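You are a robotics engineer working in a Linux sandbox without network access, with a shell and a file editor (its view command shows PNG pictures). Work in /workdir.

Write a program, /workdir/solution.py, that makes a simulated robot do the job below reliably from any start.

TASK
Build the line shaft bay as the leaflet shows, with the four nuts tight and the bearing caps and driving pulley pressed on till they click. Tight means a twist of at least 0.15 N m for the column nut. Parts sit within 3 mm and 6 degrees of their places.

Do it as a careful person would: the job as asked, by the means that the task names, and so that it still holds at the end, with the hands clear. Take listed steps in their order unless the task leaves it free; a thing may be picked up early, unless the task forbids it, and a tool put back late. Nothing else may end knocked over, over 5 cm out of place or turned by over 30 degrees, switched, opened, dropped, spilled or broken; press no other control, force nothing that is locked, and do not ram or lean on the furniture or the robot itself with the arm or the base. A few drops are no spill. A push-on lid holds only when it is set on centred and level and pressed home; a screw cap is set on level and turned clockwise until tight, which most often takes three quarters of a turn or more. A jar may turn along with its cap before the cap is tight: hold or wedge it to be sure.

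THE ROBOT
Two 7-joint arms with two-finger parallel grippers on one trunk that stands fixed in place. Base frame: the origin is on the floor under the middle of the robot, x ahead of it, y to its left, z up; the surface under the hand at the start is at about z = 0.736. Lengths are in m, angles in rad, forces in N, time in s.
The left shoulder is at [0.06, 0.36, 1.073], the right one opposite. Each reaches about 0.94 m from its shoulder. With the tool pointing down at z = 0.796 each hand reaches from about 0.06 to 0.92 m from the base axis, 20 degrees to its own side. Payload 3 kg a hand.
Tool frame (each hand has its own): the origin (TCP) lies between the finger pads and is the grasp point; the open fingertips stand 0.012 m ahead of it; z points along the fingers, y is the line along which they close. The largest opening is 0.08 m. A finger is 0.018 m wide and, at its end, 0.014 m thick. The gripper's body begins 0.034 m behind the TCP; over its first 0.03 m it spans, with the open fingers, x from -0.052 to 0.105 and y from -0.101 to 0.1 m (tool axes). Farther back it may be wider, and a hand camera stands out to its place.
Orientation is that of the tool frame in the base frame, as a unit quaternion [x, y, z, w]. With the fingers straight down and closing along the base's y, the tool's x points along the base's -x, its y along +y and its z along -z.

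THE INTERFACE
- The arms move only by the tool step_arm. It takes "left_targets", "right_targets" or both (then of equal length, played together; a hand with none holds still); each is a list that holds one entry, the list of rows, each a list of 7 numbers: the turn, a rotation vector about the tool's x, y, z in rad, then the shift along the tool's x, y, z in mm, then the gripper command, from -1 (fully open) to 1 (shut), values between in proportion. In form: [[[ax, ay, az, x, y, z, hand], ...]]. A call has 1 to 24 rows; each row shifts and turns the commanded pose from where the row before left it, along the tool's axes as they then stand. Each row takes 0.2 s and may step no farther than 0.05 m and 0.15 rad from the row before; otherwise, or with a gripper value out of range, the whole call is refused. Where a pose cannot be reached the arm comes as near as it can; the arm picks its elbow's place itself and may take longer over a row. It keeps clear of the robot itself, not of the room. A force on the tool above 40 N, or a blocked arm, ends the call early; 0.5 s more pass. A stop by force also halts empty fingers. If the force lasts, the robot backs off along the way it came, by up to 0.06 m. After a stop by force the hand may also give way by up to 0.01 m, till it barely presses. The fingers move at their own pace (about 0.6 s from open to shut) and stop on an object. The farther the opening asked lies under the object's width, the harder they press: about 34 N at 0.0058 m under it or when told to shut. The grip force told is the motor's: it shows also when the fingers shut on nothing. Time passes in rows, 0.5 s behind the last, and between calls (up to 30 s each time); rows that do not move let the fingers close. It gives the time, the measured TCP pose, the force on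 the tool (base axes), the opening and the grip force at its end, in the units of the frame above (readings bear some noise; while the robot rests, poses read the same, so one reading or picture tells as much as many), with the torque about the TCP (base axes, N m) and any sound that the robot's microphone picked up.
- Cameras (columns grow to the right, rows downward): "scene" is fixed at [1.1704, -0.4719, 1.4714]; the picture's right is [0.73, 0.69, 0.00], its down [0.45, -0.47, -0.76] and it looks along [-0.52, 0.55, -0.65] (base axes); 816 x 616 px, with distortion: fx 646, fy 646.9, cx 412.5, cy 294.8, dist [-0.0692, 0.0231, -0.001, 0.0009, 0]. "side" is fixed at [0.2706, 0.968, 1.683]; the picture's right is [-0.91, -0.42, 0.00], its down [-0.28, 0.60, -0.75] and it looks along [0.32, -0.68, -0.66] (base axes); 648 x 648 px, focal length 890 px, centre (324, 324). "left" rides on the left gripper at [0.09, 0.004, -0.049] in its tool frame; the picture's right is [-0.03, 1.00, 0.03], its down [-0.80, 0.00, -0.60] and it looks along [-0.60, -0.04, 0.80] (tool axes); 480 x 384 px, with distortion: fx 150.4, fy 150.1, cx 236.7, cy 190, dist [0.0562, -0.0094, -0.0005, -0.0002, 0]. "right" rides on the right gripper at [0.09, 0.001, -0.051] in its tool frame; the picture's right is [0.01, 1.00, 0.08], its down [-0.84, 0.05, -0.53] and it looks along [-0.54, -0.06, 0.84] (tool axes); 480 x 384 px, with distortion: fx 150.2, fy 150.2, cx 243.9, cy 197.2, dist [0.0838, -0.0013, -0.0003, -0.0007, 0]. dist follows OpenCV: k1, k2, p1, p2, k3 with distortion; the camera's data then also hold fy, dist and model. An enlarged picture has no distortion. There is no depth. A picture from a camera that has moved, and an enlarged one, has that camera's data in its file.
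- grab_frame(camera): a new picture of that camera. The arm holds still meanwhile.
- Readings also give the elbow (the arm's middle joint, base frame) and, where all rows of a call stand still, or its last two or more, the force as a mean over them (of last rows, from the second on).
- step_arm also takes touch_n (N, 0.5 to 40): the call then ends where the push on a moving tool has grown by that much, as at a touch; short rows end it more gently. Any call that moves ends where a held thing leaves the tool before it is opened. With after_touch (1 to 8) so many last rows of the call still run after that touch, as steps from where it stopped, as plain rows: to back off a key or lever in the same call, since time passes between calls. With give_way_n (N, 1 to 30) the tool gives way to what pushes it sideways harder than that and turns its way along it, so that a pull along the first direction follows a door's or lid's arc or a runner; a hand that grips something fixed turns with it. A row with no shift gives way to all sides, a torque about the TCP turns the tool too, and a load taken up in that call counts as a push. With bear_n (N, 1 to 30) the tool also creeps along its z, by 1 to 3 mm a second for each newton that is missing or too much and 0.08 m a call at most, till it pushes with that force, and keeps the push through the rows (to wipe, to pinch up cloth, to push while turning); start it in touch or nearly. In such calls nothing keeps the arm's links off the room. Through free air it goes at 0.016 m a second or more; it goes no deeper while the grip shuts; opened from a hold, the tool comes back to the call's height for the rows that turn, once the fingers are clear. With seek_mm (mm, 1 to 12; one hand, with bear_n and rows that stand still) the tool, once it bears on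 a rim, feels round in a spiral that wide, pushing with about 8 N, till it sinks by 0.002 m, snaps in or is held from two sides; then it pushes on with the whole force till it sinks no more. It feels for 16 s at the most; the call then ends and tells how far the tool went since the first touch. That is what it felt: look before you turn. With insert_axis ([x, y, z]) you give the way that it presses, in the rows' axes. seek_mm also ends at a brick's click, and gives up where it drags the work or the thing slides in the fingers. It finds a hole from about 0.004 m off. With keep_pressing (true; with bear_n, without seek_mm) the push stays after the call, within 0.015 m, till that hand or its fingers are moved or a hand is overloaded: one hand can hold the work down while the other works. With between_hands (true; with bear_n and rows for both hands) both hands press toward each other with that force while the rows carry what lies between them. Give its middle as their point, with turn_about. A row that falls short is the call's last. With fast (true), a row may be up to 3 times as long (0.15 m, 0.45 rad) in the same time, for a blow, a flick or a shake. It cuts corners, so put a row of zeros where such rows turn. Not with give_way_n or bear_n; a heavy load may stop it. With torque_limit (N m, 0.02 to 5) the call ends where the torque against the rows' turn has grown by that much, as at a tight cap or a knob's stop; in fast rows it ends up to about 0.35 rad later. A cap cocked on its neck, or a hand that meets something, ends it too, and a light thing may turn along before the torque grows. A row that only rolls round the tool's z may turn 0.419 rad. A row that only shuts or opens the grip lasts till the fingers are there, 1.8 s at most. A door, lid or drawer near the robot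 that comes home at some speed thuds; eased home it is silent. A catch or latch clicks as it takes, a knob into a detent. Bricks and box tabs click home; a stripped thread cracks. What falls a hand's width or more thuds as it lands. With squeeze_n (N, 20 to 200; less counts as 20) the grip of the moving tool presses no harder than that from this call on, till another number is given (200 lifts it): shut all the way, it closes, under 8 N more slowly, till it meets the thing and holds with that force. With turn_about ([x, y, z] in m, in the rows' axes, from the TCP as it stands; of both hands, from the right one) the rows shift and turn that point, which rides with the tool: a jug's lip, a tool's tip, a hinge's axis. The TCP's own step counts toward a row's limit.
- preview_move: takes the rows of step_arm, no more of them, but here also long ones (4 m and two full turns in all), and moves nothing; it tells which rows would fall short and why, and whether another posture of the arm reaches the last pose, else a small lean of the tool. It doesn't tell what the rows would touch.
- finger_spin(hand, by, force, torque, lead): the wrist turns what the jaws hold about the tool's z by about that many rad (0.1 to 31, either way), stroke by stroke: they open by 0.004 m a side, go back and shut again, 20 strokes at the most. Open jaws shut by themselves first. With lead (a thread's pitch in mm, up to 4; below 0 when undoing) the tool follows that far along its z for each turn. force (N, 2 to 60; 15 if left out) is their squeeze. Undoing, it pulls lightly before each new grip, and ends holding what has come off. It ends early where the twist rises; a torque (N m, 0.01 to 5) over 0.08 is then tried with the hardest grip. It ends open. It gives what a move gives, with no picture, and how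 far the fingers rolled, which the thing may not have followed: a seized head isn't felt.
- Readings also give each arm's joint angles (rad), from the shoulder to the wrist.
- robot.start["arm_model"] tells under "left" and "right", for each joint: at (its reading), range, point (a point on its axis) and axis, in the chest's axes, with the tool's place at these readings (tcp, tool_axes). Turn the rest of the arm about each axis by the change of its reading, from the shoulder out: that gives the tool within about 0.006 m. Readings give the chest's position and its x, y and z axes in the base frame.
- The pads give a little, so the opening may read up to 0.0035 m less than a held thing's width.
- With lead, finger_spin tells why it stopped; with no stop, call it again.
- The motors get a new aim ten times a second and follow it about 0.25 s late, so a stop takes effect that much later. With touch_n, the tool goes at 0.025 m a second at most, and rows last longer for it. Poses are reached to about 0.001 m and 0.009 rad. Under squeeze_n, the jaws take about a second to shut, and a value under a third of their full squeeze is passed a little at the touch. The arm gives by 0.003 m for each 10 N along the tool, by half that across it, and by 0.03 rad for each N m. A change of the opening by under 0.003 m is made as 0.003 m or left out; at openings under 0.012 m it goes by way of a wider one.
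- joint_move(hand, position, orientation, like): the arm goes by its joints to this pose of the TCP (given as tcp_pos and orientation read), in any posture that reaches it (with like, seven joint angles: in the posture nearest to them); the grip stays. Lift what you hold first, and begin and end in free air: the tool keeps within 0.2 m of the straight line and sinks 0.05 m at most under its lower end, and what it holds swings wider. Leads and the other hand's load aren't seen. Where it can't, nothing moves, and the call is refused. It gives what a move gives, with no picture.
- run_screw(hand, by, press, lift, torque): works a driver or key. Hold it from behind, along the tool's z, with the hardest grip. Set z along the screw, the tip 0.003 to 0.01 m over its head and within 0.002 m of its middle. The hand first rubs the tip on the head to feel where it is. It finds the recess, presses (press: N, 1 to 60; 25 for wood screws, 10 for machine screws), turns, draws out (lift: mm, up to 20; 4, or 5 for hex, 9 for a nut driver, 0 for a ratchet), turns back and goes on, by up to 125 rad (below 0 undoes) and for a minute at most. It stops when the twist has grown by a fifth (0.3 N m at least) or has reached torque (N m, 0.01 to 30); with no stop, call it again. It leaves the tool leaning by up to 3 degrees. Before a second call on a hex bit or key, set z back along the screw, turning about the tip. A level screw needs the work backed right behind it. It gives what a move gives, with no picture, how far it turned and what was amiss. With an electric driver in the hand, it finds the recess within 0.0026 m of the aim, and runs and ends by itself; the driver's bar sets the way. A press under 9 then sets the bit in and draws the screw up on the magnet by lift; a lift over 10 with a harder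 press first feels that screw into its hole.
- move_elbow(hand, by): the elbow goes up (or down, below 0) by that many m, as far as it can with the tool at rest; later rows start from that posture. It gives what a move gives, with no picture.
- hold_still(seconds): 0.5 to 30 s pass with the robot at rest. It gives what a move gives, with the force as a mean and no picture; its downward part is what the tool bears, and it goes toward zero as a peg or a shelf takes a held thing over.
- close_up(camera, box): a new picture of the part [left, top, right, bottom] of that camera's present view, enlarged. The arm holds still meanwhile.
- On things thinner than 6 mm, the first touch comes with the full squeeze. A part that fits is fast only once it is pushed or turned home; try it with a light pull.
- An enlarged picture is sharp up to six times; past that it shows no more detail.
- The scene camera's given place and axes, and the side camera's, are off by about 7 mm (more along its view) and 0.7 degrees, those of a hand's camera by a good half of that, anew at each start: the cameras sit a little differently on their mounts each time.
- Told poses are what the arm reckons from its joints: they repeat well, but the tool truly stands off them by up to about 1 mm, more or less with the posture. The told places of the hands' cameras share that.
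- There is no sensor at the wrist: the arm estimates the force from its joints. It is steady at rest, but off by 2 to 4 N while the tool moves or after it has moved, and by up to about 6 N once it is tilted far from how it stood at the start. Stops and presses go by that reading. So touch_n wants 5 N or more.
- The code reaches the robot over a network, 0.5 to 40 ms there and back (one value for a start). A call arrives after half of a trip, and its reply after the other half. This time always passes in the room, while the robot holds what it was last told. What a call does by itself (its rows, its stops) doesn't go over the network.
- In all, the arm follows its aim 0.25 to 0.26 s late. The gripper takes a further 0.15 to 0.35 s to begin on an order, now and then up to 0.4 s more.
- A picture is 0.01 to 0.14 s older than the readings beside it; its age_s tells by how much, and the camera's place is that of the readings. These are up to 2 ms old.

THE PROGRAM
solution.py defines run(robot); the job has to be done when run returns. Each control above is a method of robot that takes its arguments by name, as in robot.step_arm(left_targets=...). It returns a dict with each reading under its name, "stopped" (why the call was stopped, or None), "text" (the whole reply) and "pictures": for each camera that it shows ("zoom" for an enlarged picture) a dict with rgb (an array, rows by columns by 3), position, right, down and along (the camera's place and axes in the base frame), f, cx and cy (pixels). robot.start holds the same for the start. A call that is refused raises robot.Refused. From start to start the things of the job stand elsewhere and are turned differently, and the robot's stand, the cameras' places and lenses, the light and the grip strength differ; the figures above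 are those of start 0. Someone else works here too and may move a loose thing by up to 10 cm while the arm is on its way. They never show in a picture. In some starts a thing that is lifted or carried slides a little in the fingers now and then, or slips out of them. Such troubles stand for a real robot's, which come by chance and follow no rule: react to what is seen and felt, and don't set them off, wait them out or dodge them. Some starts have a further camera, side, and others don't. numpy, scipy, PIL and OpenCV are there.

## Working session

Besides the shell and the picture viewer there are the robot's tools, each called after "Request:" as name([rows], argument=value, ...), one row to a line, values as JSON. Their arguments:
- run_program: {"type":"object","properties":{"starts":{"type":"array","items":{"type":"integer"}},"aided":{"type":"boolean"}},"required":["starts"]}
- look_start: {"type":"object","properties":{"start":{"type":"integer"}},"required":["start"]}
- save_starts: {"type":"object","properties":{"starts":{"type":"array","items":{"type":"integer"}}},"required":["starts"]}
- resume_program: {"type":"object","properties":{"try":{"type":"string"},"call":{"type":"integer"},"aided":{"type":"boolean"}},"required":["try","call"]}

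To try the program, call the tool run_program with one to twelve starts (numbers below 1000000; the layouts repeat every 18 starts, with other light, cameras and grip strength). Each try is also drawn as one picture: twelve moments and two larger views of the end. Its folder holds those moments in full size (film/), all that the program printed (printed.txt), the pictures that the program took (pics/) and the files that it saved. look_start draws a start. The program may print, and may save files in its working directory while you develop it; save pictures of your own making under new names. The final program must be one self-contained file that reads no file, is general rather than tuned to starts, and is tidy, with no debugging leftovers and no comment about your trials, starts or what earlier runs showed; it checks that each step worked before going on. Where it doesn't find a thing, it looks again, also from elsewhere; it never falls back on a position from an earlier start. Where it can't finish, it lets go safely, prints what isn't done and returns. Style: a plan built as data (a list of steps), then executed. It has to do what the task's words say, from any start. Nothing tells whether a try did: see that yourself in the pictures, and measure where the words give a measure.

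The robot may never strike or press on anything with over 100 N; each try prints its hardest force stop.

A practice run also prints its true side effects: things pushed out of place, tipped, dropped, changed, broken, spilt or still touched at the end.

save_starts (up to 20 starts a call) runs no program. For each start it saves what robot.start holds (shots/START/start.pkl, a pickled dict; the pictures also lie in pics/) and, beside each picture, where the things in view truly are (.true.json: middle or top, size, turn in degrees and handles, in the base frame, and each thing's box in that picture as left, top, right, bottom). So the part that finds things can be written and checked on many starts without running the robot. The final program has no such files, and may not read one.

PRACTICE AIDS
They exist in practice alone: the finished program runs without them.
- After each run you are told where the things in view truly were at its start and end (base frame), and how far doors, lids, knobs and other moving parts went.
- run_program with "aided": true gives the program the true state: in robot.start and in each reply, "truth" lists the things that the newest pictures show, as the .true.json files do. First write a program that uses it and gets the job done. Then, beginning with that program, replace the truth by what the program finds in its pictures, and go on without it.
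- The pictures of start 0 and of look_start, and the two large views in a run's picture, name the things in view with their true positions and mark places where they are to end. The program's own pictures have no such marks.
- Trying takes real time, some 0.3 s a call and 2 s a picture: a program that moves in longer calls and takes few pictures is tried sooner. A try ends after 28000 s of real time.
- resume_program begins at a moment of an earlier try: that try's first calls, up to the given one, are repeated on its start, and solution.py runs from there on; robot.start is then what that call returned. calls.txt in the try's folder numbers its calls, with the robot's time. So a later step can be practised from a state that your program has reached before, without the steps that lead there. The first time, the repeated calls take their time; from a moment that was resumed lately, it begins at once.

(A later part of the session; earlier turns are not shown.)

```bash
cd /workdir && cat src/30_vision.py src/35_chart.py
```

```text
# ---------------------------------------------------------------- pictures and edge fitting

class View:
    """An enlarged picture of a hand camera, with where the hand stood for it."""

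    def __init__(self, picture, arm):
        self.arm, self.tool, self.gap = arm, arm.pose, arm.gap
        self.held = [(arm.held.shape, arm.pose @ arm.grasp)] if arm.held else []
        self.told = camera_pose(picture)
        self.focal, self.centre = picture["f"], np.array([picture["cx"], picture["cy"]])
        self.rgb = cv2.GaussianBlur(picture["rgb"].astype(np.float32), (0, 0), 0.8)
        self.size = np.array(self.rgb.shape[1::-1])

    @property
    def pose(self):
        return self.told @ nudge(self.arm.camera_error)

    def project(self, points):
        """Pixels of points that are given in the camera's frame."""
        return points[..., :2] / np.maximum(points[..., 2:], 1) * self.focal + self.centre

    def pixels(self, points):
        return self.project(apply(inverse(self.pose), points))

    def inside(self, pixels, border=3):
        return ((pixels > border) & (pixels < self.size - 1 - border)).all(-1)

    def behind_hand(self, points, margin=0.3):
        """For points in the base frame, whether the fingers or the hand's body hide them."""
        to_tool = inverse(self.tool)
        start, eye = apply(to_tool, points)[:, None], apply(to_tool, self.pose[:3, 3])
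        boxes = gripper_boxes(self.gap)[:5]
        rate = eye - start + 1e-9
        a, b = (boxes[:, 0::2] - margin - start) / rate, (boxes[:, 1::2] + margin - start) / rate
        return (np.maximum(np.minimum(a, b).max(2), 0) < np.minimum(np.maximum(a, b).min(2), 1)).any(1)

    def channel(self, shape):
        """The picture in which a shape's edges show best."""
        if shape is not DECK:
            return self.rgb
        rgb = self.rgb / self.arm.white * self.arm.white.mean()
        return np.clip((rgb[..., :1] - rgb[..., 2:]) / (rgb.sum(2, keepdims=True) + 30) * 600, 30, 150).repeat(3, 2)

    def edges(self, shape, pose, others=(), of_hand=False):
        """The edge points of a shape (in its own frame) that show here, with pixels, normals and weights."""
        eye = self.pose[:3, 3]
        points, directions, weights = shape.edges(apply(inverse(pose), eye))
        world = apply(pose, points)
        keep = self.inside(self.pixels(world))
        if not of_hand:
            keep &= ~self.behind_hand(world)
        for other, other_pose in [*others, *(held for held in self.held if held[0] is not shape)]:
            to_other = inverse(other_pose)
            keep[keep] = ~other.hides(apply(to_other, world[keep]), apply(to_other, eye))
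        pixels = self.pixels(world[keep])
        along = self.pixels(apply(pose, points[keep] + 0.1 * directions[keep])) - pixels
        normals = along[:, ::-1] * (1, -1) / (np.linalg.norm(along, axis=1, keepdims=True) + 1e-9)
        return points[keep], pixels, normals, weights[keep]


def camera_pose(picture):
    axes = Rotation.from_matrix(np.array([picture["right"], picture["down"], picture["along"]]).T).as_matrix()
    return frame(axes, np.array(picture["position"]) * 1000)


def sample(image, pixels):
    pixels = pixels.astype(np.float32)
    return cv2.remap(image, pixels[..., 0], pixels[..., 1], cv2.INTER_LINEAR, borderMode=cv2.BORDER_REPLICATE)


def nearest_edges(image, pixels, normals, reach):
    """How far along each normal the likeliest edge lies, and how clear it is (0 to 1)."""
    steps = np.arange(-int(reach) - 2, int(reach) + 3)
    across = pixels[:, None] + normals[:, None] * steps[:, None]
    along = normals[:, None, ::-1] * (1, -1)
    profile = sum(sample(image, across + along * k) for k in range(-2, 3)) / 5
    slope = np.linalg.norm(profile[:, 2:] - profile[:, :-2], axis=2) / 2
    inner = slope[:, 1:-1]
    peaks = (inner >= slope[:, :-2]) & (inner > slope[:, 2:]) & (inner > 1.2)
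    best = (peaks * inner / (inner + 6) * np.exp(-(steps[2:-2] / reach) ** 2)).argmax(1)
    rows = np.arange(len(best))
    a, b, c = (slope[rows, best + k] for k in range(3))
    offsets = steps[2:-2][best] + np.clip((a - c) / (2 * np.minimum(a - 2 * b + c, -1e-6)), -0.5, 0.5)
    return offsets, peaks[rows, best] * b * b / (b * b + 9)


@dataclass
class Sight:
    """One shape in one view; place(x) gives the camera's pose and the shape's for the unknowns x."""
    view: View
    shape: Shape
    place: object
    others: list = ()
    of_hand: bool = False


def adjust(sights, spread, reaches, first=()):
    """Fit unknowns (zero, give or take spread) so that the model edges meet those of the pictures.

    Returns the unknowns, the share of the edges that were met, and the length of edge in view.
    """
    spread = np.asarray(spread, float)
    free = np.flatnonzero(spread)
    x, met, length = np.r_[first, np.zeros(len(spread) - len(first))], 0.0, 0.0
    images = [sight.view.channel(sight.shape) for sight in sights]
    for reach in reaches:
        slopes, offsets, clearness, weights, tolerances = [], [], [], [], []
        for sight, image in zip(sights, images):
            view = sight.view
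            camera, pose = sight.place(x)
            points, pixels, normals, weight = view.edges(sight.shape, view.pose @ inverse(camera) @ pose,
                                                         sight.others, sight.of_hand)
            if len(points) < 4:
                continue
            scale = view.focal / np.median(apply(inverse(camera) @ pose, points)[:, 2])
            offset, clear = nearest_edges(image, pixels, normals, np.clip(reach * scale, 2, 40))
            columns = []
            for k in free:
                camera, pose = sight.place(x + 0.01 * (np.arange(len(x)) == k))
                columns.append(((view.project(apply(inverse(camera) @ pose, points)) - pixels) * normals).sum(1) / 0.01)
            slopes.append(np.array(columns).T)
            offsets.append(offset)
            clearness.append(clear)
            weights.append(weight)
            tolerances.append(np.full((len(points), 2), (max(0.5, reach * scale / 4), max(1.0, 0.3 * scale))))
        if not slopes:
            return x, 0.0, 0.0
        slope, offset, clear, weight, tolerance = map(np.concatenate, (slopes, offsets, clearness, weights, tolerances))
        prior, step = 1 / spread[free] ** 2, np.zeros(len(free))
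        for _ in range(6):
            trust = 0.1 * weight * clear / tolerance[:, 0] ** 2 / (1 + ((offset - slope @ step) / tolerance[:, 0]) ** 2)
            step = np.linalg.solve((slope.T * trust) @ slope + np.diag(prior), (slope.T * trust) @ offset - prior * x[free])
        x[free] += step
        length = weight.sum()
        met = (weight * clear * (np.abs(offset - slope @ step) < tolerance[:, 1])).sum() / length
    return x, met, length


FINE = (1.5, 1.0, 0.7, 0.5, 0.5)
WIDE = (5, 4, 3, 2) + FINE
RESTARTS = np.vstack([np.zeros(3), 2 * np.eye(3), -2 * np.eye(3)])


def fit(shape, pose, views, spread, others=(), reaches=FINE, axes=None):
    """Refine a shape's pose by shifts and turns in the frame `axes`; returns it with the share of edges met."""
    axes = shift(*pose[:3, 3]) if axes is None else axes
    local = inverse(axes) @ pose

    def placer(camera):
        return lambda x: (camera, axes @ nudge(x) @ local)

    x, met, length = adjust([Sight(view, shape, placer(view.pose), others) for view in views], spread, reaches)
    return axes @ nudge(x) @ local, met * min(1, length / 25)


def edge_maps(image, blur):
    """How clear an edge there is at each pixel, for each of eight directions."""
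    image = cv2.GaussianBlur(image, (0, 0), max(0.5, 0.25 * blur))
    dx, dy = cv2.Sobel(image, -1, 1, 0, scale=1 / 8), cv2.Sobel(image, -1, 0, 1, scale=1 / 8)
    maps = []
    for angle in np.arange(8) * np.pi / 8:
        slope = np.linalg.norm(dx * np.cos(angle) + dy * np.sin(angle), axis=2)
        slope = np.maximum(slope - 0.7 * np.linalg.norm(dy * np.cos(angle) - dx * np.sin(angle), axis=2), 0)
        maps.append(cv2.GaussianBlur(slope / (slope + 4), (0, 0), max(0.5, 0.4 * blur)))
    return np.pad(np.array(maps), ((0, 0), (1, 1), (1, 1)))


def search(shape, poses, views, span, step=1.0, others=(), plane=np.eye(3)[:2], keep=3, of_hand=False):
    """Try the poses, each shifted up to span along the plane's two directions; returns the best few."""
    anchor = apply(poses[0], shape.middle)
    maps = [edge_maps(view.channel(shape), step * view.focal / np.linalg.norm(anchor - view.pose[:3, 3]))
            for view in views]
    ticks = np.arange(-span, span + step / 2, step)
    shifts = np.array(list(itertools.product(ticks, ticks))) @ plane
    found = []
    for pose in poses:
        scores, total = np.zeros(len(shifts)), 1.0
        for view, clearness in zip(views, maps):
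            points, _, normals, weights = view.edges(shape, pose, others, of_hand)
            thin = slice(None, None, 1 + len(points) // 160)
            bins = (np.arctan2(normals[thin, 1], normals[thin, 0]) * 8 / np.pi).round().astype(int) % 8
            to_camera = inverse(view.pose)
            pixels = view.project(apply(to_camera @ pose, points[thin]) + (shifts @ to_camera[:3, :3].T)[:, None])
            pixels = np.clip(pixels.round().astype(int) + 1, 0, view.size + 1)
            scores += clearness[bins, pixels[..., 1], pixels[..., 0]] @ weights[thin]
            total += weights[thin].sum()
        found.append((scores.max() / total, shift(*shifts[scores.argmax()]) @ pose))
    return [pose for _, pose in sorted(found, key=lambda entry: -entry[0])[:keep]]


def best_fit(shape, poses, views, span, spread, others=(), step=1.0, **options):
    """Search round the poses in the last view, refine the best finds in all views and return the best."""
    finds = search(shape, poses, views[-1:], span, step, others, **options)
    reaches = (2 * step, 1.5 * step) + FINE
    return max((fit(shape, pose, views, spread, others, reaches) for pose in finds), key=lambda found: found[1])


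def calibrate(arm, pad_views, floor_views=(), floor=np.eye(4), reaches=FINE):
    """Correct where the camera sits on the hand; returns the floor's pose and the share of edges met."""
    error = arm.camera_error.copy()

    def placer(view, place):
        return lambda x: (view.told @ nudge(error + x[:6]), place(view, x))

    sights = [Sight(view, pad_shape(view.gap), placer(view, lambda view, x: view.tool), of_hand=True)
              for view in pad_views]
    sights += [Sight(view, DECK, placer(view, lambda view, x: floor @ nudge(x[6:]))) for view in floor_views]
    x, met, _ = adjust(sights, (2, 2, 3, 0.5, 0.5, 0.5, 8, 8, 8, 0, 0, 2), reaches)
    arm.camera_error = error + x[:6]
    return floor @ nudge(x[6:]), met


def calibrate_on_pads(arm, views):
    """A first place for the camera, from two pictures of the open pads and two of the half-shut ones."""
    view, trials = views[0], []
    eye = view.pose[:3, 3]
    ray = (view.tool[:3, 3] - eye) / np.linalg.norm(view.tool[:3, 3] - eye)
    across = np.array([view.tool[:3, 1], np.cross(ray, view.tool[:3, 1])])
    depths = [shift(*ray * depth) @ view.tool for depth in np.arange(-18, 19, 1.5)]
    for pose in search(pad_shape(view.gap), depths, views[:2], 12, 0.6, plane=across, of_hand=True):
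        arm.camera_error = np.r_[view.told[:3, :3].T @ (view.tool - pose)[:3, 3], 0, 0, 0]
        trials.append((calibrate(arm, views)[1], arm.camera_error))
    met, arm.camera_error = max(trials, key=lambda trial: trial[0])
    return met


# ---------------------------------------------------------------- colours and the chart of the table

CELL = 4.0
CELLS = np.stack(np.meshgrid(np.arange(340, 1160, CELL), np.arange(-820, 820, CELL), indexing="ij"), -1)


def table_white(view, table):
    """The colour of the table's cloth in this view."""
    points = np.array([(x, y, table) for x in range(580, 900, 10) for y in range(-500, 500, 10)], float)
    pixels = view.pixels(points)
    colours = sample(view.rgb, pixels[view.inside(pixels) & ~view.behind_hand(points, 3)][None])[0]
    return np.median(colours[colours.min(1) >= np.percentile(colours.min(1), 65)], axis=0)


def colour_masks(view):
    """Which pixels have which of the kit's colours, judged against the table's white."""
    rgb = view.rgb / view.arm.white
    value = rgb.max(2)
    pale = (value - rgb.min(2)) < 0.2 * value
    bright = np.percentile(value[pale], 80) if pale.mean() > 0.05 else 1.0
    hue, saturation, value = cv2.split(cv2.cvtColor((rgb / bright).astype(np.float32), cv2.COLOR_RGB2HSV))
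    return {"green": (hue > 80) & (hue < 180) & (saturation > 0.1),
            "blue": (hue > 180) & (hue < 260) & (saturation > 0.16),
            "warm": ((hue < 70) | (hue > 330)) & (saturation > 0.2),
            "black": (value < 0.45) & (saturation < 0.4),
            "any": (saturation > 0.17) | (value < 0.45)}


def grown(cells, margin):
    """A mask of cells, widened by a margin (or narrowed, if that is below zero)."""
    if margin < 0:
        return ~grown(~cells, -margin)
    return cv2.distanceTransform((~cells).astype(np.uint8), cv2.DIST_L2, 5) * CELL <= margin


def largest(cells):
    """The largest connected group of the cells."""
    labels = cv2.connectedComponents(cells.astype(np.uint8))[1]
    return cells & (labels == np.bincount(labels[cells], minlength=1).argmax())


def covered(clouds):
    """The cells under the convex outlines of the clouds."""
    cells = np.zeros(CELLS.shape[:2], np.uint8)
    for cloud in clouds:
        indices = ((cloud[:, 1::-1] - CELLS[0, 0, ::-1]) / CELL).round().astype(np.int32)
        cv2.fillConvexPoly(cells, cv2.convexHull(indices), 1)
    return cells > 0


def silhouettes(view, things):
    """The pixels that the things cover."""
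    mask = np.zeros(view.rgb.shape[:2], np.uint8)
    for thing in things:
        for solid in thing.shape.solids:
            pixels = np.clip(view.pixels(apply(thing.pose, solid)), -5000, 5000)
            cv2.fillConvexPoly(mask, cv2.convexHull(pixels.round().astype(np.int32)), 1)
    return cv2.dilate(mask, np.ones((5, 5), np.uint8)) > 0


def chart(view, mask, heights):
    """The cells of the table over which the view shows the mask at all of these heights."""
    found = np.ones(CELLS.shape[:2], bool)
    for z in heights:
        points = np.dstack([CELLS, np.full(CELLS.shape[:2], z)])
        pixels = view.pixels(points)
        found &= view.inside(pixels) & (sample(mask.astype(np.float32), pixels) > 0.5)
        found[found] = ~view.behind_hand(points[found], 3)
    return found


def patches(cells, shortest, longest):
    """The middles of the connected groups of cells whose length lies in a range, the largest first."""
    count, labels = cv2.connectedComponents(cells.astype(np.uint8))
    groups = sorted((CELLS[labels == label].astype(np.float32) for label in range(1, count)), key=len, reverse=True)
    outlines = [cv2.minAreaRect(group) for group in groups if len(group) > 4]
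    return [np.array(centre) for centre, sides, _ in outlines if shortest <= max(sides) + CELL <= longest]
```

```bash
cd /workdir && cat src/40_arm.py
```

```text
# ---------------------------------------------------------------- the arms

OPEN, SHUT = 80.0, 0.0
UPPER_ARM, FOREARM, WRIST_OFFSET, WRIST_RADIUS, HAND_LENGTH = 326.6, 392.8, 88.0, 50.0, 207.0


class Arm:
    """One arm with its gripper and its camera."""

    def __init__(self, rig, side):
        self.rig, self.side = rig, side
        self.sign = 1 if side == "left" else -1
        start = rig.robot.start
        self.shoulder = 1000 * (np.array(start["chest position"]) + start["arm_model"][side]["point"][0])
        self.posture = self.reading("joint angles")
        self.lens = start["pictures"][side]
        self.mount = inverse(self.pose) @ camera_pose(self.lens)
        self.camera_error = np.zeros(6)
        self.white = np.ones(3, np.float32)
        self.opening = OPEN
        self.settled, self.busy = True, False
        self.held, self.width, self.span = None, 0.0, 0.0
        self.grasp = None       # the held part's pose in the tool frame
        self.errand = ()        # where it can be put back and where it is to go

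    # readings

    def reading(self, name):
        return self.rig.readings[f"{self.side}_{name}"]

    @property
    def pose(self):
        return frame(Rotation.from_quat(self.reading("orientation")).as_matrix(), 1000 * np.array(self.reading("tcp_pos")))

    @property
    def gap(self):
        return 1000 * self.reading("finger_gap")

    @property
    def force(self):
        return np.array(self.reading("contact_force"))

    @property
    def twist(self):
        return self.reading("moment")[2]

    @property
    def grips_part(self):
        return abs(self.gap - self.width + 1) < 3

    @property
    def contorted(self):
        """Whether the upper arm has rolled far, which takes the shoulder towards its stop."""
        return abs(self.reading("joint angles")[2]) > 1

    # reach, for one pose or a stack of them

    def to_wrist(self, pose):
        """The line from the shoulder to the wrist."""
        along = pose[..., :3, 2]
        flange = pose[..., :3, 3] - HAND_LENGTH * along - self.shoulder
        across = flange - along * (flange * along).sum(-1, keepdims=True)
        return flange - WRIST_OFFSET * across / np.linalg.norm(across, axis=-1, keepdims=True)

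    def wrist_axis(self, pose):
        """Points along the wrist's hinge, whose housing stands out to the arm's inner side."""
        line = self.to_wrist(pose)
        inward = self.sign * np.cross(pose[:3, 2], line)
        return self.shoulder + line + np.outer((0, 40, 80), inward / np.linalg.norm(inward))

    def slack(self, pose):
        """How much farther the arm could stretch."""
        return UPPER_ARM + FOREARM - np.linalg.norm(self.to_wrist(pose), axis=-1)

    def outward(self, point):
        return bearing_of(point - self.shoulder)

    def roll(self, pose):
        """The last joint's angle, about; it runs from -209 to 119 degrees."""
        return wrap(self.sign * (hand_yaw(pose) - bearing_of(self.to_wrist(pose))) + 45) - 45

    def bends(self, pose):
        """How far the tool is bent down from the line of the forearm, and how far aside."""
        x, y, z = np.moveaxis(self.to_wrist(pose), -1, 0)
        u, v, w = np.moveaxis(pose[..., :3, 2], -1, 0)
        flat, length = np.hypot(x, y), np.sqrt(x * x + y * y + z * z)
        elbow = np.arccos(np.clip((length ** 2 + FOREARM ** 2 - UPPER_ARM ** 2) / (2 * length * FOREARM), -1, 1))
        forearm = np.arctan2(-z, flat) + elbow + np.radians(12)
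        down, aside = -w * np.cos(forearm) - (u * x + v * y) / flat * np.sin(forearm), (v * x - u * y) / flat
        return np.degrees(np.arcsin(np.clip([down, abs(aside)], -1, 1)))

    def reaches(self, pose, slack=6):
        (down, aside), roll = self.bends(pose), self.roll(pose)
        return ((self.slack(pose) >= slack) & (down > -12) & (aside - 200 < roll) & (roll < 108 - aside)
                & (self.sign * pose[..., 1, 3] > -260) & (pose[..., 2, 2] < -0.24))

    def drawn_in(self, pose, slack=4):
        """The pose, brought towards the shoulder as far as is needed to reach it."""
        for _ in range(6):
            lack = slack - self.slack(pose)
            if lack < 0.05:
                break
            pose = turn(z=self.outward(pose[:3, 3])) @ shift(-lack) @ turn(z=-self.outward(pose[:3, 3])) @ pose
        return pose

    # moves

    def rows(self, poses, step):
        """Rows that lead from where the tool is through the poses; None gives a row that stands still."""
        rows, here, grip = [], self.pose, 1 - self.opening / 40
        for pose in poses:
            if pose is None:
                rows.append([0, 0, 0, 0, 0, 0, grip])
                continue
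            only_rolls = np.allclose(here[:, 2:], pose[:, 2:], atol=1e-7)
            count = int(np.ceil(max(distance(here, pose) / step, angle_between(here, pose) / (23 if only_rolls else 8), 0.01)))
            stops = [blend(here, pose, k / count) for k in range(count + 1)]
            for a, b in zip(stops, stops[1:]):
                rows.append([*np.radians(turn_between(a, b)), *apply(inverse(a), b[:3, 3]), grip])
            here = pose
        return [[round(float(value), 6) for value in row] for row in rows]

    def move(self, *poses, step=40.0, opening=None, **options):
        """Set the fingers, if asked, and go straight through the poses; returns why the arm stopped early, or None."""
        if opening is not None:
            self.opening, poses = float(np.clip(opening, SHUT, OPEN)), (None, *poses)
        rows = self.rows(poses, step)
        self.settled = False
        for first in range(0, len(rows), 24):
            stopped = self.rig.call("step_arm", **{f"{self.side}_targets": [rows[first:first + 24]]}, **options)["stopped"]
            if self.held and not self.grips_part:
                raise Trouble(f"the {self.held.kind.name} slipped out of the fingers")
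            if stopped:
                break
        return stopped

    def glide(self, *poses, **options):
        """A move in which nothing is to be touched."""
        stopped = self.move(*poses, **options)
        if stopped:
            raise Trouble(f"the {self.side} arm was stopped: {stopped}")

    def bear_down(self, force, **options):
        """Press straight down with a force, however the hand leans."""
        self.move(None, None, None, bear_n=force, insert_axis=[float(value) for value in -self.pose[2, :3]], **options)

    def sweep(self, start, goal, via=()):
        """Poses from start to goal, by way of some points, that turn the wrist the way round that its range allows."""
        yaw = hand_yaw(start)
        swing = (self.sign * (self.roll(goal) - self.roll(start))
                 + wrap(bearing_of(self.to_wrist(goal)) - bearing_of(self.to_wrist(start))))
        first, last = turn(z=-yaw) @ start, turn(z=-yaw - swing) @ goal
        corners = np.vstack([start[:3, 3], *via, goal[:3, 3]])
        run = np.r_[0, np.linalg.norm(np.diff(corners, axis=0), axis=1).cumsum()]
        count = int(max(run[-1] / 36, (abs(swing) + angle_between(first, last)) / 7.5)) + 2
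        return [self.drawn_in(frame((turn(z=yaw + swing * share) @ blend(first, last, share))[:3, :3],
                                    [np.interp(share * run[-1], run, values) for values in corners.T]))
                for share in np.linspace(0, 1, count)]

    def expect(self, pose, within):
        if distance(self.pose, pose) > within or angle_between(self.pose, pose) > within:
            raise Trouble(f"the {self.side} arm fell short of its aim")

    def arrive(self, pose):
        """Go to a pose nearby and, unless something is in the way, take out what the joints' friction leaves over."""
        force = self.force
        self.glide(pose, step=15)
        for _ in range(2):
            if np.linalg.norm((self.pose - pose)[:3, 3] * (1, 1, 0.5)) > 0.8 and np.linalg.norm(self.force - force) < 9:
                self.glide(blend(self.pose, pose, 0.7))
        self.expect(pose, 3.5)

    def straighten(self):
        """Bring the arm back to its usual posture, if there is a way."""
        with contextlib.suppress(Trouble):
            self.rig.call("joint_move", hand=self.side, position=list(self.reading("tcp_pos")),
                          orientation=list(self.reading("orientation")), like=list(self.posture))

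    def settle(self):
        if not self.settled:
            self.rig.call("hold_still", seconds=0.5)
            self.settled = True

    # pictures

    def camera_at(self, pose):
        return pose @ self.mount @ nudge(self.camera_error)

    def raw_pixels(self, points, pose):
        lens = self.lens
        local = apply(inverse(self.camera_at(pose)), points)
        local[:, 2] = np.maximum(local[:, 2], 0.4 * np.linalg.norm(local[:, :2], axis=1))
        matrix = np.array([[lens["f"], 0, lens["cx"]], [0, lens.get("fy", lens["f"]), lens["cy"]], [0, 0, 1]], float)
        bend = np.array(lens.get("dist", np.zeros(5)), float)
        return cv2.projectPoints(local[:, None], np.zeros(3), np.zeros(3), matrix, bend)[0][:, 0]

    def look(self, points=None):
        """An enlarged picture that just holds the points, or the whole view."""
        self.settle()
        size = np.array(self.lens["rgb"].shape[1::-1])
        low, high = np.zeros(2), size
        if points is not None:
            pixels = np.clip(self.raw_pixels(points, self.pose), 0, size)
            half = size / 2 * np.clip((1.1 * np.ptp(pixels, axis=0) / size).max(), 1 / 6, 1)
            centre = np.clip((pixels.min(0) + pixels.max(0)) / 2, half, size - half)
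            low, high = centre - half, centre + half
        reply = self.rig.call("close_up", camera=self.side, box=[int(round(value)) for value in (*low, *high)])
        return View(reply["pictures"]["zoom"], self)


class Rig:
    """The robot, its latest readings and the sounds heard so far."""

    def __init__(self, robot):
        self.robot, self.readings, self.sounds = robot, dict(robot.start), []
        self.arms = [Arm(self, "left"), Arm(self, "right")]

    def call(self, control, **arguments):
        try:
            reply = getattr(self.robot, control)(**arguments)
        except self.robot.Refused as refusal:
            raise Trouble(f"{control} was refused: {refusal}") from refusal
        self.readings.update(reply)
        if reply.get("heard"):
            self.sounds.append(str(reply["heard"]))
        return reply

    def close_in(self, step):
        """Shift the left hand by a short step and, at the same time, the right one against it."""
        targets = {}
        for arm in self.arms:
            arm.settled = False
            targets[f"{arm.side}_targets"] = [arm.rows([shift(*arm.sign * step) @ arm.pose], 40)]
        self.call("step_arm", **targets)

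    def pinch(self, axis):
        """The force with which the hands press towards each other along an axis."""
        return sum(-arm.sign * arm.force for arm in self.arms) @ axis / 2

    @property
    def clicked(self):
        return any("snap" in sound or "click" in sound for sound in self.sounds)
```

```bash
cd /workdir && sed -n 1,270p src/50_bench.py
```

```text
# ---------------------------------------------------------------- the parts and the bench they lie on

@dataclass
class Grip:
    """The tool's pose in a part's frame."""
    pose: np.ndarray
    width: float        # of the part between the pads
    span: float         # of what the open fingers have to pass
    cost: float
    aslant: np.ndarray = None   # of a makeshift grip: the pose before the part has squared up between the pads

    @property
    def makeshift(self):
        return self.aslant is not None

    @property
    def entry(self):
        return self.aslant if self.makeshift else self.pose


def grip_pose(tips, yaw, lean, x=0.0):
    """The tool with the lowest edge of its fingertips at a height."""
    return hand_pose((x, 0, tips + 12 * np.cos(np.radians(lean)) + 9 * np.sin(np.radians(abs(lean)))), yaw, lean)


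def grips(width, tips, yaws, leans, rolls=(0,), x=0.0, back=0.0, span=0.0, cost=0.0):
    return [Grip(turn(x=roll) @ grip_pose(tips, yaw, lean, x) @ shift(z=-back), width, span or width,
                 cost + max(0, -lean) / 2) for yaw, lean, roll in itertools.product(yaws, leans, rolls)]


def lowest(shape, pose):
    return apply(pose, np.vstack(shape.solids))[:, 2].min()


def resting(shape, axes):
    """The pose of a shape that is turned so and touches the table, with its middle over the origin."""
    pose = frame(axes[:3, :3], 0) @ shift(*-shape.middle)
    return shift(z=-lowest(shape, pose)) @ pose


@dataclass(eq=False)
class Lie:
    """A part's pose as it rests on the table, and the grips that take it from there."""
    pose: np.ndarray
    grips: list
    turns: tuple = (0,)             # the turns about the vertical at which these grips fit
    tilts: tuple = ()               # the turns about x and y that it may have when it is propped on something
    holder: Shape = None            # what it lies in
    tipped: np.ndarray = None       # if it has fallen over: the pose from which it settles on a better face

    def postures(self, shape, ledge):
        """The poses that a part may have on the table, and on a ledge of this height."""
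        propped = [shift(z=lowest(shape, self.pose)) @ resting(shape, turn(*tilt) @ self.pose) for tilt in self.tilts]
        return [self.pose] + propped + [shift(z=ledge) @ pose for pose in propped or [self.pose] if ledge]


def fallen(shape, axes, tip, holds, **more):
    """The lie of a part that has to be tipped about y by an angle, if any; the holds are grips in the table's frame."""
    pose = resting(shape, axes)
    holds = [Grip(inverse(pose) @ grip.pose, grip.width, grip.span, grip.cost) for grip in holds]
    return Lie(pose, [grip for grip in holds if gap_to(gripper_boxes(0)[4:], grip.pose, shape.cloud).min() > 5],
               tipped=resting(shape, turn(y=tip) @ axes) if tip else None, **more)


def gap_to(boxes, pose, cloud):
    """For each box in the frame of pose, how far the nearest point of the cloud is from it."""
    local = apply(inverse(pose), cloud)
    local = local[((local > boxes[:, 0::2].min(0) - 30) & (local < boxes[:, 1::2].max(0) + 30)).all(1)][:, None]
    outside = np.maximum(np.maximum(boxes[:, 0::2] - local, local - boxes[:, 1::2]), 0)
    return np.sqrt((outside ** 2).sum(2).min(0, initial=900))


def room_round(shape, pose, cloud):
    return gap_to(np.c_[shape.low, shape.high].reshape(1, 6), pose, cloud)[0]


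@dataclass(eq=False)
class Kind:
    name: str
    count: int
    shape: Shape
    period: float                   # the turn about the vertical after which it looks the same; 0 if it is round
    colour: str
    lies: list                      # the usual one comes first
    depth: float                    # how far it goes into its seat
    on: tuple                       # the shapes that it sits on
    joints: tuple = ((0, 0, 5),)    # where it meets them
    push: float = 12.0              # the force, in N, that seats it
    rolls: tuple = ()               # if its axis is level: the turns about it in which it may be seated

    @property
    def axis(self):
        return ALONG if self.rolls else UP

    @property
    def symmetries(self):
        return [turn(x=roll) for roll in self.rolls] or [turn(z=yaw) for yaw in np.arange(0, 360, self.period or 15)]


AROUND, SQUARE, LENGTHWISE, CROSSWISE = range(0, 360, 15), (0, 90, 180, 270), (0, 180), (90, 270)
NOTCH = 7.5     # the turn from one pose of a stroke to the next
LEANS, SLANTS, ROLLS = (0, 10, -10, 20, -20, 30, -30), (0, 20, -20, -38, -48), range(-50, 51, 10)
ON_SIDE, ON_END = turn(y=-90), turn(y=-90) @ turn(z=90)

COLUMN_LIES = [
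    Lie(shift(), grips(24, 91.5, SQUARE, LEANS + (-40,))
        + grips(6, 104, AROUND, LEANS + (40, -40, 50, -50, -60), back=6, cost=30)),
    fallen(COLUMN, turn(y=-91.4), 91.4,
           grips(16, 2, LENGTHWISE, SLANTS, x=-6, span=26) + grips(24, 2, LENGTHWISE, SLANTS, x=-36, cost=10)
           + grips(16, 7, LENGTHWISE, SLANTS, (0, 15, -15), x=22, span=26, cost=5)
           + grips(28, 2, LENGTHWISE, SLANTS, x=60, cost=20), tilts=[(0, tilt) for tilt in (-15, -5, 5, 15)])]
NUT_LIES = [
    Lie(shift(), grips(24, 2.5, AROUND, LEANS + (-40,))),
    fallen(NUT, ON_SIDE, 68, grips(24, 4, LENGTHWISE, SLANTS, x=-4) + grips(16, 4, CROSSWISE, SLANTS)),
    fallen(NUT, turn(y=180), 70, grips(24, 2, LENGTHWISE, SLANTS, x=-3), turns=AROUND)]
BEARING_LIES = [
    Lie(shift(), grips(32, 10.5, LENGTHWISE, LEANS) + grips(16, 10.5, CROSSWISE, LEANS, cost=15)),
    fallen(BEARING, ON_SIDE, 68, grips(32, 2, LENGTHWISE, SLANTS)),
    fallen(BEARING, ON_END, 68, grips(16, 12, LENGTHWISE, SLANTS))]
CAP_LIES = [
    Lie(shift(), grips(33, 2, LENGTHWISE, LEANS) + grips(16, 4.5, CROSSWISE, LEANS, cost=25)),
    fallen(CAP, ON_SIDE, 66, grips(33, 2, LENGTHWISE, SLANTS) + grips(24, 2, CROSSWISE, SLANTS[:3], cost=15)),
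    fallen(CAP, ON_END, 68, grips(16, 12, LENGTHWISE, SLANTS))]
GIRDER_LIES = [
    Lie(shift(), grips(24, 2.5, CROSSWISE, LEANS), tilts=[(9, 0)]),
    fallen(GIRDER, ON_SIDE, 70, grips(39, 2, (180,), SLANTS[-1:], x=-21) + grips(23, 2.5, CROSSWISE, LEANS),
           tilts=[(-9, 0), (9, 0)])]
SHAFT_GRIPS = grips(10, -10, LENGTHWISE, LEANS[:3], LEANS, x=-11)
SHAFT_LIES = [
    Lie(shift(z=32.5), SHAFT_GRIPS, tilts=[(0, -3), (0, 3)], holder=CRADLE),
    Lie(resting(SHAFT, turn(y=3.4)), SHAFT_GRIPS, tilts=[(0, -8), (0, 5)])]
PULLEY_GRIPS = grips(52, -7, (180,), LEANS, LEANS[:3])
PULLEY_LIES = [
    Lie(shift(z=30), PULLEY_GRIPS, LENGTHWISE, holder=RACK), Lie(shift(z=26), PULLEY_GRIPS, LENGTHWISE),
    fallen(PULLEY, ON_SIDE, 0, grips(52, 2, (180,), (0, -10, -38, -48, -60, -75), x=-2), turns=AROUND,
           tilts=[(0, tilt) for tilt in (15, 30, 45, 60)])]

KINDS = {kind.name: kind for kind in (
    Kind("column", 4, COLUMN, 90, "green", COLUMN_LIES, depth=10.5, on=(DECK,)),
    Kind("girder", 2, GIRDER, 180, "black", GIRDER_LIES, depth=30, on=(COLUMN,), joints=((0, -STUD_Y, 10), (0, STUD_Y, 10))),
    Kind("nut", 4, NUT, 0, "warm", NUT_LIES, depth=7, on=(COLUMN, GIRDER), joints=((0, 0, 0),)),
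    Kind("bearing", 2, BEARING, 180, "warm", BEARING_LIES, depth=7, on=(GIRDER,), push=20),
    Kind("shaft", 1, SHAFT, 360, "any", SHAFT_LIES, depth=20, on=(BEARING,), rolls=ROLLS,
         joints=((-FRAME_X - SHAFT_X, 0, 0), (FRAME_X - SHAFT_X, 0, 0))),
    Kind("cap", 2, CAP, 180, "warm", CAP_LIES, depth=6.5, on=(BEARING,)),
    Kind("pulley", 1, PULLEY, 180, "blue", PULLEY_LIES, depth=18, on=(SHAFT,), joints=((0, 0, 0),), rolls=ROLLS))}

# A colour, the heights over the table at which its parts show it, and how long their patches can be.
PATCHES = (("green", (10, 50, 90), 8, 70), ("blue", (38,), 16, 90), ("black", (10,), 110, 200),
           ("any", (16,), 150, 280), ("warm", (10,), 12, 70))
FALLEN_PATCHES = (("green", (16,), 60, 170), ("blue", (12,), 30, 90), ("black", (25,), 25, 130))


@dataclass(eq=False)
class Thing:
    shape: Shape
    pose: np.ndarray
    kind: Kind = None
    lie: Lie = None
    seat: np.ndarray = None     # its place in the floor's frame, once it sits there
    met: float = 1.0            # how well its shape fitted when it was found

    @property
    def cloud(self):
        return apply(self.pose, self.shape.cloud)

    @property
    def middle(self):
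        return apply(self.pose, self.shape.middle)

    @property
    def fallen(self):
        return self.lie.tipped is not None

    @property
    def stand(self):
        """The lie in which it is set down on the bare table."""
        return self.kind.lies[1] if self.lie.holder else self.lie

    @property
    def propped(self):
        return tilt_of(self.pose @ inverse(self.lie.pose)) > 0.5

    @property
    def period(self):
        return 360 if self.fallen or self.propped else self.kind.period

    def turnings(self, within, step):
        """Its pose, turned about the vertical by angles between which its corners move by step."""
        radius = np.linalg.norm((self.surround(0) - self.middle)[:, :2], axis=1).max()
        within = min(within, self.period / 2)
        count = int(within / np.degrees(step / radius) + 0.7)
        return [spun(self.pose, yaw, self.middle) for yaw in np.linspace(-within, within, 2 * count + 1)]

    def doubt(self, across, height, yaw):
        """How far its pose may be off."""
        return across, across, height + 8 * self.propped, 6 * self.propped, 6 * self.propped, yaw if self.period else 0

    def overlaps(self, other):
        return any(room_round(a.shape, a.pose, [b.middle]) < 4 for a, b in ((self, other), (other, self)))

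    def surround(self, margin):
        """The corners of a box round it."""
        return apply(self.pose, box(*np.c_[self.shape.low - margin, self.shape.high + margin].ravel()))


@dataclass
class Transfer:
    """One way to bring a part from where it is to a goal."""
    cost: float
    part: Thing
    arm: Arm
    grip: Grip
    start: np.ndarray
    goal: np.ndarray
    opening: float = OPEN


class Bench:
    """What is known of the table and of the things on it, and what the hands can do among them."""

    def __init__(self, arms):
        self.arms, self.table = arms, 740.0
        self.parts, self.fixtures = [], []
        self.floor = np.eye(4)
        self.top = np.zeros(CELLS.shape[:2], bool)      # the cells that are known to be on the table

    @property
    def surface(self):
        """The cells that are well inside the table's edge."""
        return largest(grown(self.top | covered([self.cloud()]), -8))

    def things(self, *without):
        """All that stands on the table."""
        held = [arm.held for arm in self.arms]
        things = [Thing(FLOOR, self.floor), Thing(DECK, self.floor, seat=np.eye(4))] + self.fixtures + self.parts
        return [thing for thing in things if thing not in without and thing not in held]

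    def cloud(self, *without):
        return np.vstack([thing.cloud for thing in self.things(*without)])

    def missing(self):
        return [kind for kind in KINDS.values() if sum(part.kind is kind for part in self.parts) < kind.count]

    def loose(self, kind):
        return [part for part in self.parts if part.kind is kind and part.seat is None]

    def seated(self, kind, seat):
        """The part that sits at this seat, or None."""
        return next((part for part in self.parts
                     if part.kind is kind and part.seat is not None and distance(part.seat, seat) < 20), None)

    @property
    def shaft(self):
        return self.seated(KINDS["shaft"], SHAFT_SEAT)

    def place_floor(self, floor):
        self.floor = floor
        for part in self.parts:
            if part.seat is not None:
                part.pose = floor @ part.seat

    def hand_clear(self, arm, pose, opening, cloud, fingers=1.0, body=7.0):
        """Whether the hand and the wrist at this pose keep their distance from the table and the cloud."""
        boxes, room, wrist = gripper_boxes(opening), np.repeat((fingers, body), 4), arm.wrist_axis(pose)
        bottoms = pose[2, 3] + np.minimum(boxes[:, 0::2] * pose[2, :3], boxes[:, 1::2] * pose[2, :3]).sum(1)
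        underside = wrist[:, 2].min() - WRIST_RADIUS - body
        return (all(bottoms - self.table >= room) and all(gap_to(boxes, pose, cloud) >= room) and underside > self.table
                and (cdist(wrist, cloud[cloud[:, 2] > underside]) > WRIST_RADIUS + body).all())
```

```bash
cd /workdir && sed -n 271,530p src/50_bench.py
```

```text
    def way_in(self, arm, pose, opening, cloud):
        """Whether the open hand can come down to this pose."""
        poses = [lifted(pose, up) for up in (0, 15, 35)]
        poses += [shift(z=up) @ poses[-1] for up in (25, 65, 115)]
        return all(self.hand_clear(arm, pose, opening, cloud) for pose in poses)

    def opening_for(self, arm, pose, span, cloud):
        """How wide the fingers may stand round a span, with nothing else in their way as they shut; or None."""
        opening = None
        for play, room in ((7, 7), (14, 19), (22, 29)):
            if not self.way_in(arm, pose, span + room, cloud):
                break
            opening = span + play
        return opening

    def passes(self, arm, pose, cloud):
        """Whether the hand at this pose has room to spare for what it holds, or else for opening."""
        if not self.hand_clear(arm, pose, arm.gap, cloud, 12, 15):
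            return False
        if arm.held:
            return room_round(arm.held.shape, pose @ arm.grasp, cloud) >= 12
        return self.hand_clear(arm, pose, OPEN, cloud, 12, 15)

    def askance(self, arm, pose, point):
        """Poses that swing about the vertical through a point, from a second angle of view to the given pose."""
        def free(pose):
            return arm.reaches(pose, -15) and self.passes(arm, arm.drawn_in(pose), cloud)

        cloud = self.cloud()
        swings = [[pose, *itertools.takewhile(free, (spun(pose, side * yaw, point) for yaw in (15, 30, 45, 60)))]
                  for side in SIDES]
        best = max(swings, key=lambda swing: len(swing) - self.strain(arm, swing[-1]) / 30)
        return [arm.drawn_in(pose) for pose in best[::-1]]

    @staticmethod
    def strain(arm, pose):
        """How awkward a pose is for an arm."""
        return np.maximum(0, 30 - arm.slack(pose)) + 0.04 * abs(arm.roll(pose) + 20) + tilt_of(pose @ DOWN) / 2

    def transfers(self, part, start, lie, goals, arms):
        """The ways to take the part, as it lies at start, to one of the goals, if there are any; the best come first."""
        ways, starts = [], [start @ inverse(lie.pose) @ turn(z=yaw) @ lie.pose for yaw in lie.turns]
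        for arm, grip, pose in itertools.product(arms, lie.grips, starts):
            first = pose @ grip.entry
            if arm.reaches(first):
                ends = np.reshape(first @ inverse(grip.pose) if goals is None else goals, (-1, 4, 4))
                last = ends @ grip.pose
                costs = grip.cost + self.strain(arm, first) + self.strain(arm, last) + distance(first, last) / 20
                ways += [Transfer(costs[k], part, arm, grip, pose, ends[k]) for k in np.flatnonzero(arm.reaches(last))]
        cloud, openings = self.cloud(part), {}
        for way in sorted(ways, key=lambda way: way.cost):
            arm, span, first = way.arm, way.grip.span, way.start @ way.grip.entry
            key = arm, first.tobytes()
            if key not in openings:
                openings[key] = self.opening_for(arm, first, span, cloud)
            way.opening = openings[key]
            if way.opening and self.way_in(arm, way.goal @ way.grip.pose, span + 7, cloud):
                yield way

    def transfer(self, part, start, lie, goals, arms):
        return next(self.transfers(part, start, lie, goals, arms), None)

    def spots(self, part, pose, yaws, count=4, apart=35):
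        """Free places for a part in a pose, with room for the fingers; the nearest to both shoulders come first."""
        taken = covered(thing.cloud for thing in self.things(part))
        free = self.surface & ~grown(taken, 6)
        farther = np.max([np.linalg.norm(CELLS - arm.shoulder[:2], axis=2) for arm in self.arms], axis=0)
        costs = np.where(grown(taken, 34) | grown(~self.top, apart - 15), np.inf, farther + 20 * grown(taken, 44))
        spots = []
        for yaw in yaws:
            footprint = covered([apply(level(*CELLS[30, 30], 0, yaw) @ pose, part.shape.corners)])[:61, :61]
            left = np.where(cv2.erode(free.astype(np.uint8), footprint.astype(np.uint8)), costs, np.inf)
            for _ in range(count):
                point = CELLS.reshape(-1, 2)[left.argmin()]
                spots.append((left.min(), level(*point, self.table, yaw) @ pose))
                left[np.hypot(*(CELLS - point).T).T < apart] = np.inf
        return [spot for cost, spot in sorted(spots, key=lambda entry: entry[0]) if cost < np.inf]

    def near_spots(self, part):
        return self.spots(part, part.stand.pose, np.arange(0, part.kind.period or 1, 15))

    def all_spots(self, part, pose):
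        return self.spots(part, pose, range(0, 360, 30), 40, 60)

    def move_to(self, part, spot):
        """The best way to stand the part on a spot, or None."""
        return self.transfer(part, part.pose, part.lie, [spot @ same for same in part.kind.symmetries], self.arms)

    def right(self, part):
        """A transfer that tips a fallen part up, or else lays it where a hand can do that; or None."""
        lie = part.lie
        tips, moves = (self.transfers(part, part.pose, lie, self.all_spots(part, pose), self.arms)
                       for pose in (lie.tipped, lie.pose))
        moves = (way for way in moves
                 if self.transfer(part, way.goal, lie, way.goal @ inverse(lie.pose) @ lie.tipped, self.arms))
        return next(itertools.chain(tips, moves), None)

    def half_turn(self, pulley, arm):
        """A transfer that stands the pulley on the table, and the poses in which the hand goes round it there."""
        lie, cloud = Lie(PULLEY_LIES[1].pose, PULLEY_GRIPS), self.cloud(pulley)
        for way in self.transfers(pulley, pulley.pose, lie, self.all_spots(pulley, lie.pose), [arm]):
            for side in SIDES:
                poses = [way.goal @ grip_pose(-7, 180 + side * yaw, 0) for yaw in range(0, 181, 20)]
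                poses.append(way.goal @ turn(z=180) @ way.grip.pose)
                if all(arm.reaches(pose) and self.hand_clear(arm, pose, OPEN, cloud, 5, 12) for pose in poses):
                    if self.way_in(arm, poses[-1], OPEN, cloud):
                        return way, poses
        raise Trouble("there is no room to turn the pulley round")

    def stages(self, part):
        """The spots on which a part may be set down on its way, the best first."""
        if self.can_take(part, part.pose):
            yield from self.near_spots(part)
            yield from self.all_spots(part, part.stand.pose)

    def choose(self, kind, seat, arms):
        """The best next transfer towards filling a seat, or None, and whether it ends there and not on the way."""
        goals = [self.floor @ seat @ symmetry for symmetry in kind.symmetries]
        parts = [part for part in self.loose(kind) if distance(part.pose, goals[0]) < 30] or self.loose(kind)
        for part in parts:
            way = part.fallen and self.right(part)
            if way:
                return way, False
        upright = [part for part in parts if not part.fallen]
        ways = [self.transfer(part, part.pose, part.lie, goals, arms) for part in upright]
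        choices = [(way.cost, way, True) for way in ways if way]
        for part in upright:
            for tried, spot in enumerate(self.stages(part)):
                if any(part.lie.holder or cost < 50 + 10 * tried for cost, _, _ in choices):
                    break
                second = self.transfer(part, spot, part.stand, goals, arms)
                first = second and self.move_to(part, spot)
                if first:
                    choices.append((30 + first.cost + second.cost, first, False))
        if choices:
            return min(choices, key=lambda choice: choice[0])[1:]
        return next(itertools.chain(*map(self.rescues, parts), *map(self.makeshifts, parts)), None), False

    def can_take(self, part, pose):
        return self.transfer(part, pose, part.lie, None, self.arms) is not None

    def without(self, parts, *fixtures):
        """The bench as it would be with some parts gone and more fixtures on it."""
        bench = copy.copy(self)
        bench.parts, bench.fixtures = [part for part in self.parts if part not in parts], [*self.fixtures, *fixtures]
        return bench

    def built(self):
        """The bench as it will be once the frames stand."""
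        return self.without([part for part in self.parts if part.shape in (COLUMN, GIRDER)], Thing(BUILT_BAY, self.floor))

    def precaution(self):
        """A transfer that helps a small part which the frames would shut in, or None."""
        built = self.built()
        return next((way for part in built.parts if not built.can_take(part, part.pose) for way in self.rescues(part)), None)

    def rescues(self, stranded):
        """Transfers that bring a part, or else a neighbour that is in the hand's way, to a free spot."""
        def frees(parts):
            return self.without(parts).can_take(stranded, stranded.pose)

        near = [part for part in self.parts
                if part.seat is None and not part.lie.holder and distance(part.pose, stranded.pose) < 150]
        near.sort(key=lambda part: -distance(part.pose, stranded.pose))
        for part in list(near):
            others = [other for other in near if other is not part]
            near = others if frees(others) else near
        for part in (near or [stranded]) if frees(near) else ():
            for spot in self.near_spots(part) if self.can_take(part, part.pose) else ():
                way = self.move_to(part, spot)
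                if way and distance(spot, stranded.pose) > 80 and self.built().can_take(part, spot):
                    yield way

    def pinches(self, part):
        """Makeshift grips, anywhere along a part and aslant to it."""
        def centred(pose):
            local = apply(inverse(pose), own)
            between = local[(abs(local[:, 0]) < 12) & (local[:, 2] < 14), 1]
            if len(between) > 5 and np.ptp(between) < OPEN - 22:
                pose = pose @ shift(y=(between.min() + between.max()) / 2)
                if gap_to(gripper_boxes(0)[4:], pose, own).min() > 5:
                    yield inverse(part.pose) @ pose, np.ptp(between)

        own, size = part.cloud, part.shape.high - part.shape.low
        length, along = max(0, size.max() / 2 - 8) * (size.max() > 60), part.pose[:3, size.argmax()]
        heading = bearing_of((part.pose @ inverse(part.lie.pose))[:3, 0])
        for offset, yaw, lean, aside in itertools.product(np.linspace(-length, length, 1 + int(length / 10)), SQUARE,
                                                          LEANS + (-40, -50), (0, 6, -6)):
            x, y, z = part.middle + offset * along
            tips = max(z - 5, self.table + 2)
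            square = level(x, y, 0, heading + yaw) @ grip_pose(tips, 0, lean, aside)
            for (pose, width), slant, roll in itertools.product(centred(square), range(-56, 57, 14), range(-30, 31, 15)):
                rise = max(0, self.table + 2 + abs(roll) / 2 - tips)
                cost = abs(offset) / 5 + abs(slant) + 3 * abs(aside) + 2 * abs(roll)
                for entry, span in centred(shift(z=rise) @ spun(square, slant, square[:3, 3]) @ turn(x=roll)):
                    yield Grip(pose, width, max(width, span), cost, entry)

    def makeshifts(self, part):
        """Transfers that bring a part which cannot be gripped properly to where it can."""
        spots = [spot for spot in self.spots(part, part.stand.pose, range(0, 360, 30), 8, 60) if self.can_take(part, spot)]
        for way in self.transfers(part, part.pose, Lie(part.pose, list(self.pinches(part))), None, self.arms):
            yield from self.transfers(part, part.pose, Lie(part.pose, [way.grip]), spots, [way.arm])

    def best_pose(self, poses, opening, arms, touched):
        """Which of the arms and which of the poses are best for touching a thing."""
        cloud = self.cloud(touched)
        choices = [(self.strain(arm, pose), arm, pose) for arm in arms for pose in poses if arm.reaches(pose)]
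        for _, arm, pose in sorted(choices, key=lambda choice: choice[0]):
            if self.way_in(arm, pose, opening, cloud):
                return arm, pose
        raise Trouble(f"no hand can get at the {touched.kind.name}")

    def stroke(self, nut, seat, opening):
        """The arm and the poses, round the nut's seat, of the longest clockwise stroke that a hand can make."""
        cloud, strokes = self.cloud(nut), []
        for arm, lean in itertools.product(self.arms, (0, 10, -20, -30, -40)):
            rolls = np.arange(-196, 108, NOTCH)[::-arm.sign]
            poses = [grip_pose(6, arm.outward(seat[:3, 3]) + arm.sign * roll, lean) for roll in rolls]
            for free, run in itertools.groupby(poses, lambda pose: arm.reaches(seat @ pose, 9)
                                               and self.hand_clear(arm, seat @ pose, opening, cloud)):
                run = list(run)
                if free and len(run) > 5:
                    slack = min(arm.slack(seat @ pose) for pose in run)
                    strokes.append((NOTCH * len(run) / (3 if lean else 1) - abs(lean) / 3 + min(slack, 100) / 10, arm, run))
        if not strokes:
            raise Trouble("no hand can get round the nut")
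        return max(strokes, key=lambda stroke: stroke[0])[1:]

    def detour(self, arm, start, goal):
        """The poses of a level way that carries a part round the bay floor rather than over it."""
        def cost(poses):
            points = np.array(poses)[:, :3, 3]
            over = (abs(apply(inverse(self.floor), points)[:, :2]) < FLOOR.high[:2] + 25).all(1)
            return np.linalg.norm(np.diff(points, axis=0), axis=1) @ (1 + 5 * (over | ~arm.reaches(np.array(poses), 0)))[1:]

        (x, y, z), (side, front) = apply(inverse(self.floor), goal[:3, 3]), FLOOR.high[:2] + 50
        ring = apply(self.floor, [(-side, y, z), (-side, -front, z), (x, -front, z), (side, -front, z), (side, y, z)])
        vias = [()] + [ring[a:b][::order] for a, b in itertools.combinations(range(6), 2) for order in SIDES]
        return min((arm.sweep(start, goal, via) for via in vias), key=cost)

    def route(self, arm, goal):
        """The legs of the lowest way up, across and down that passes everything with room to spare."""
        cloud, start = self.cloud(), arm.pose
        least = max(start[2, 3], goal[2, 3], 0 if arm.held else self.table + 170)
        for height in least + np.arange(0, 300, 15):
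            ends = [shift(z=height - pose[2, 3]) @ pose for pose in (start, goal)]
            across = self.detour(arm, *ends) if arm.held else arm.sweep(*ends)
            if all(self.passes(arm, pose, cloud) for pose in across):
                return [across[:1], across[1:], [arm.drawn_in(goal)]]
        raise Trouble("no free way for the hand")
```

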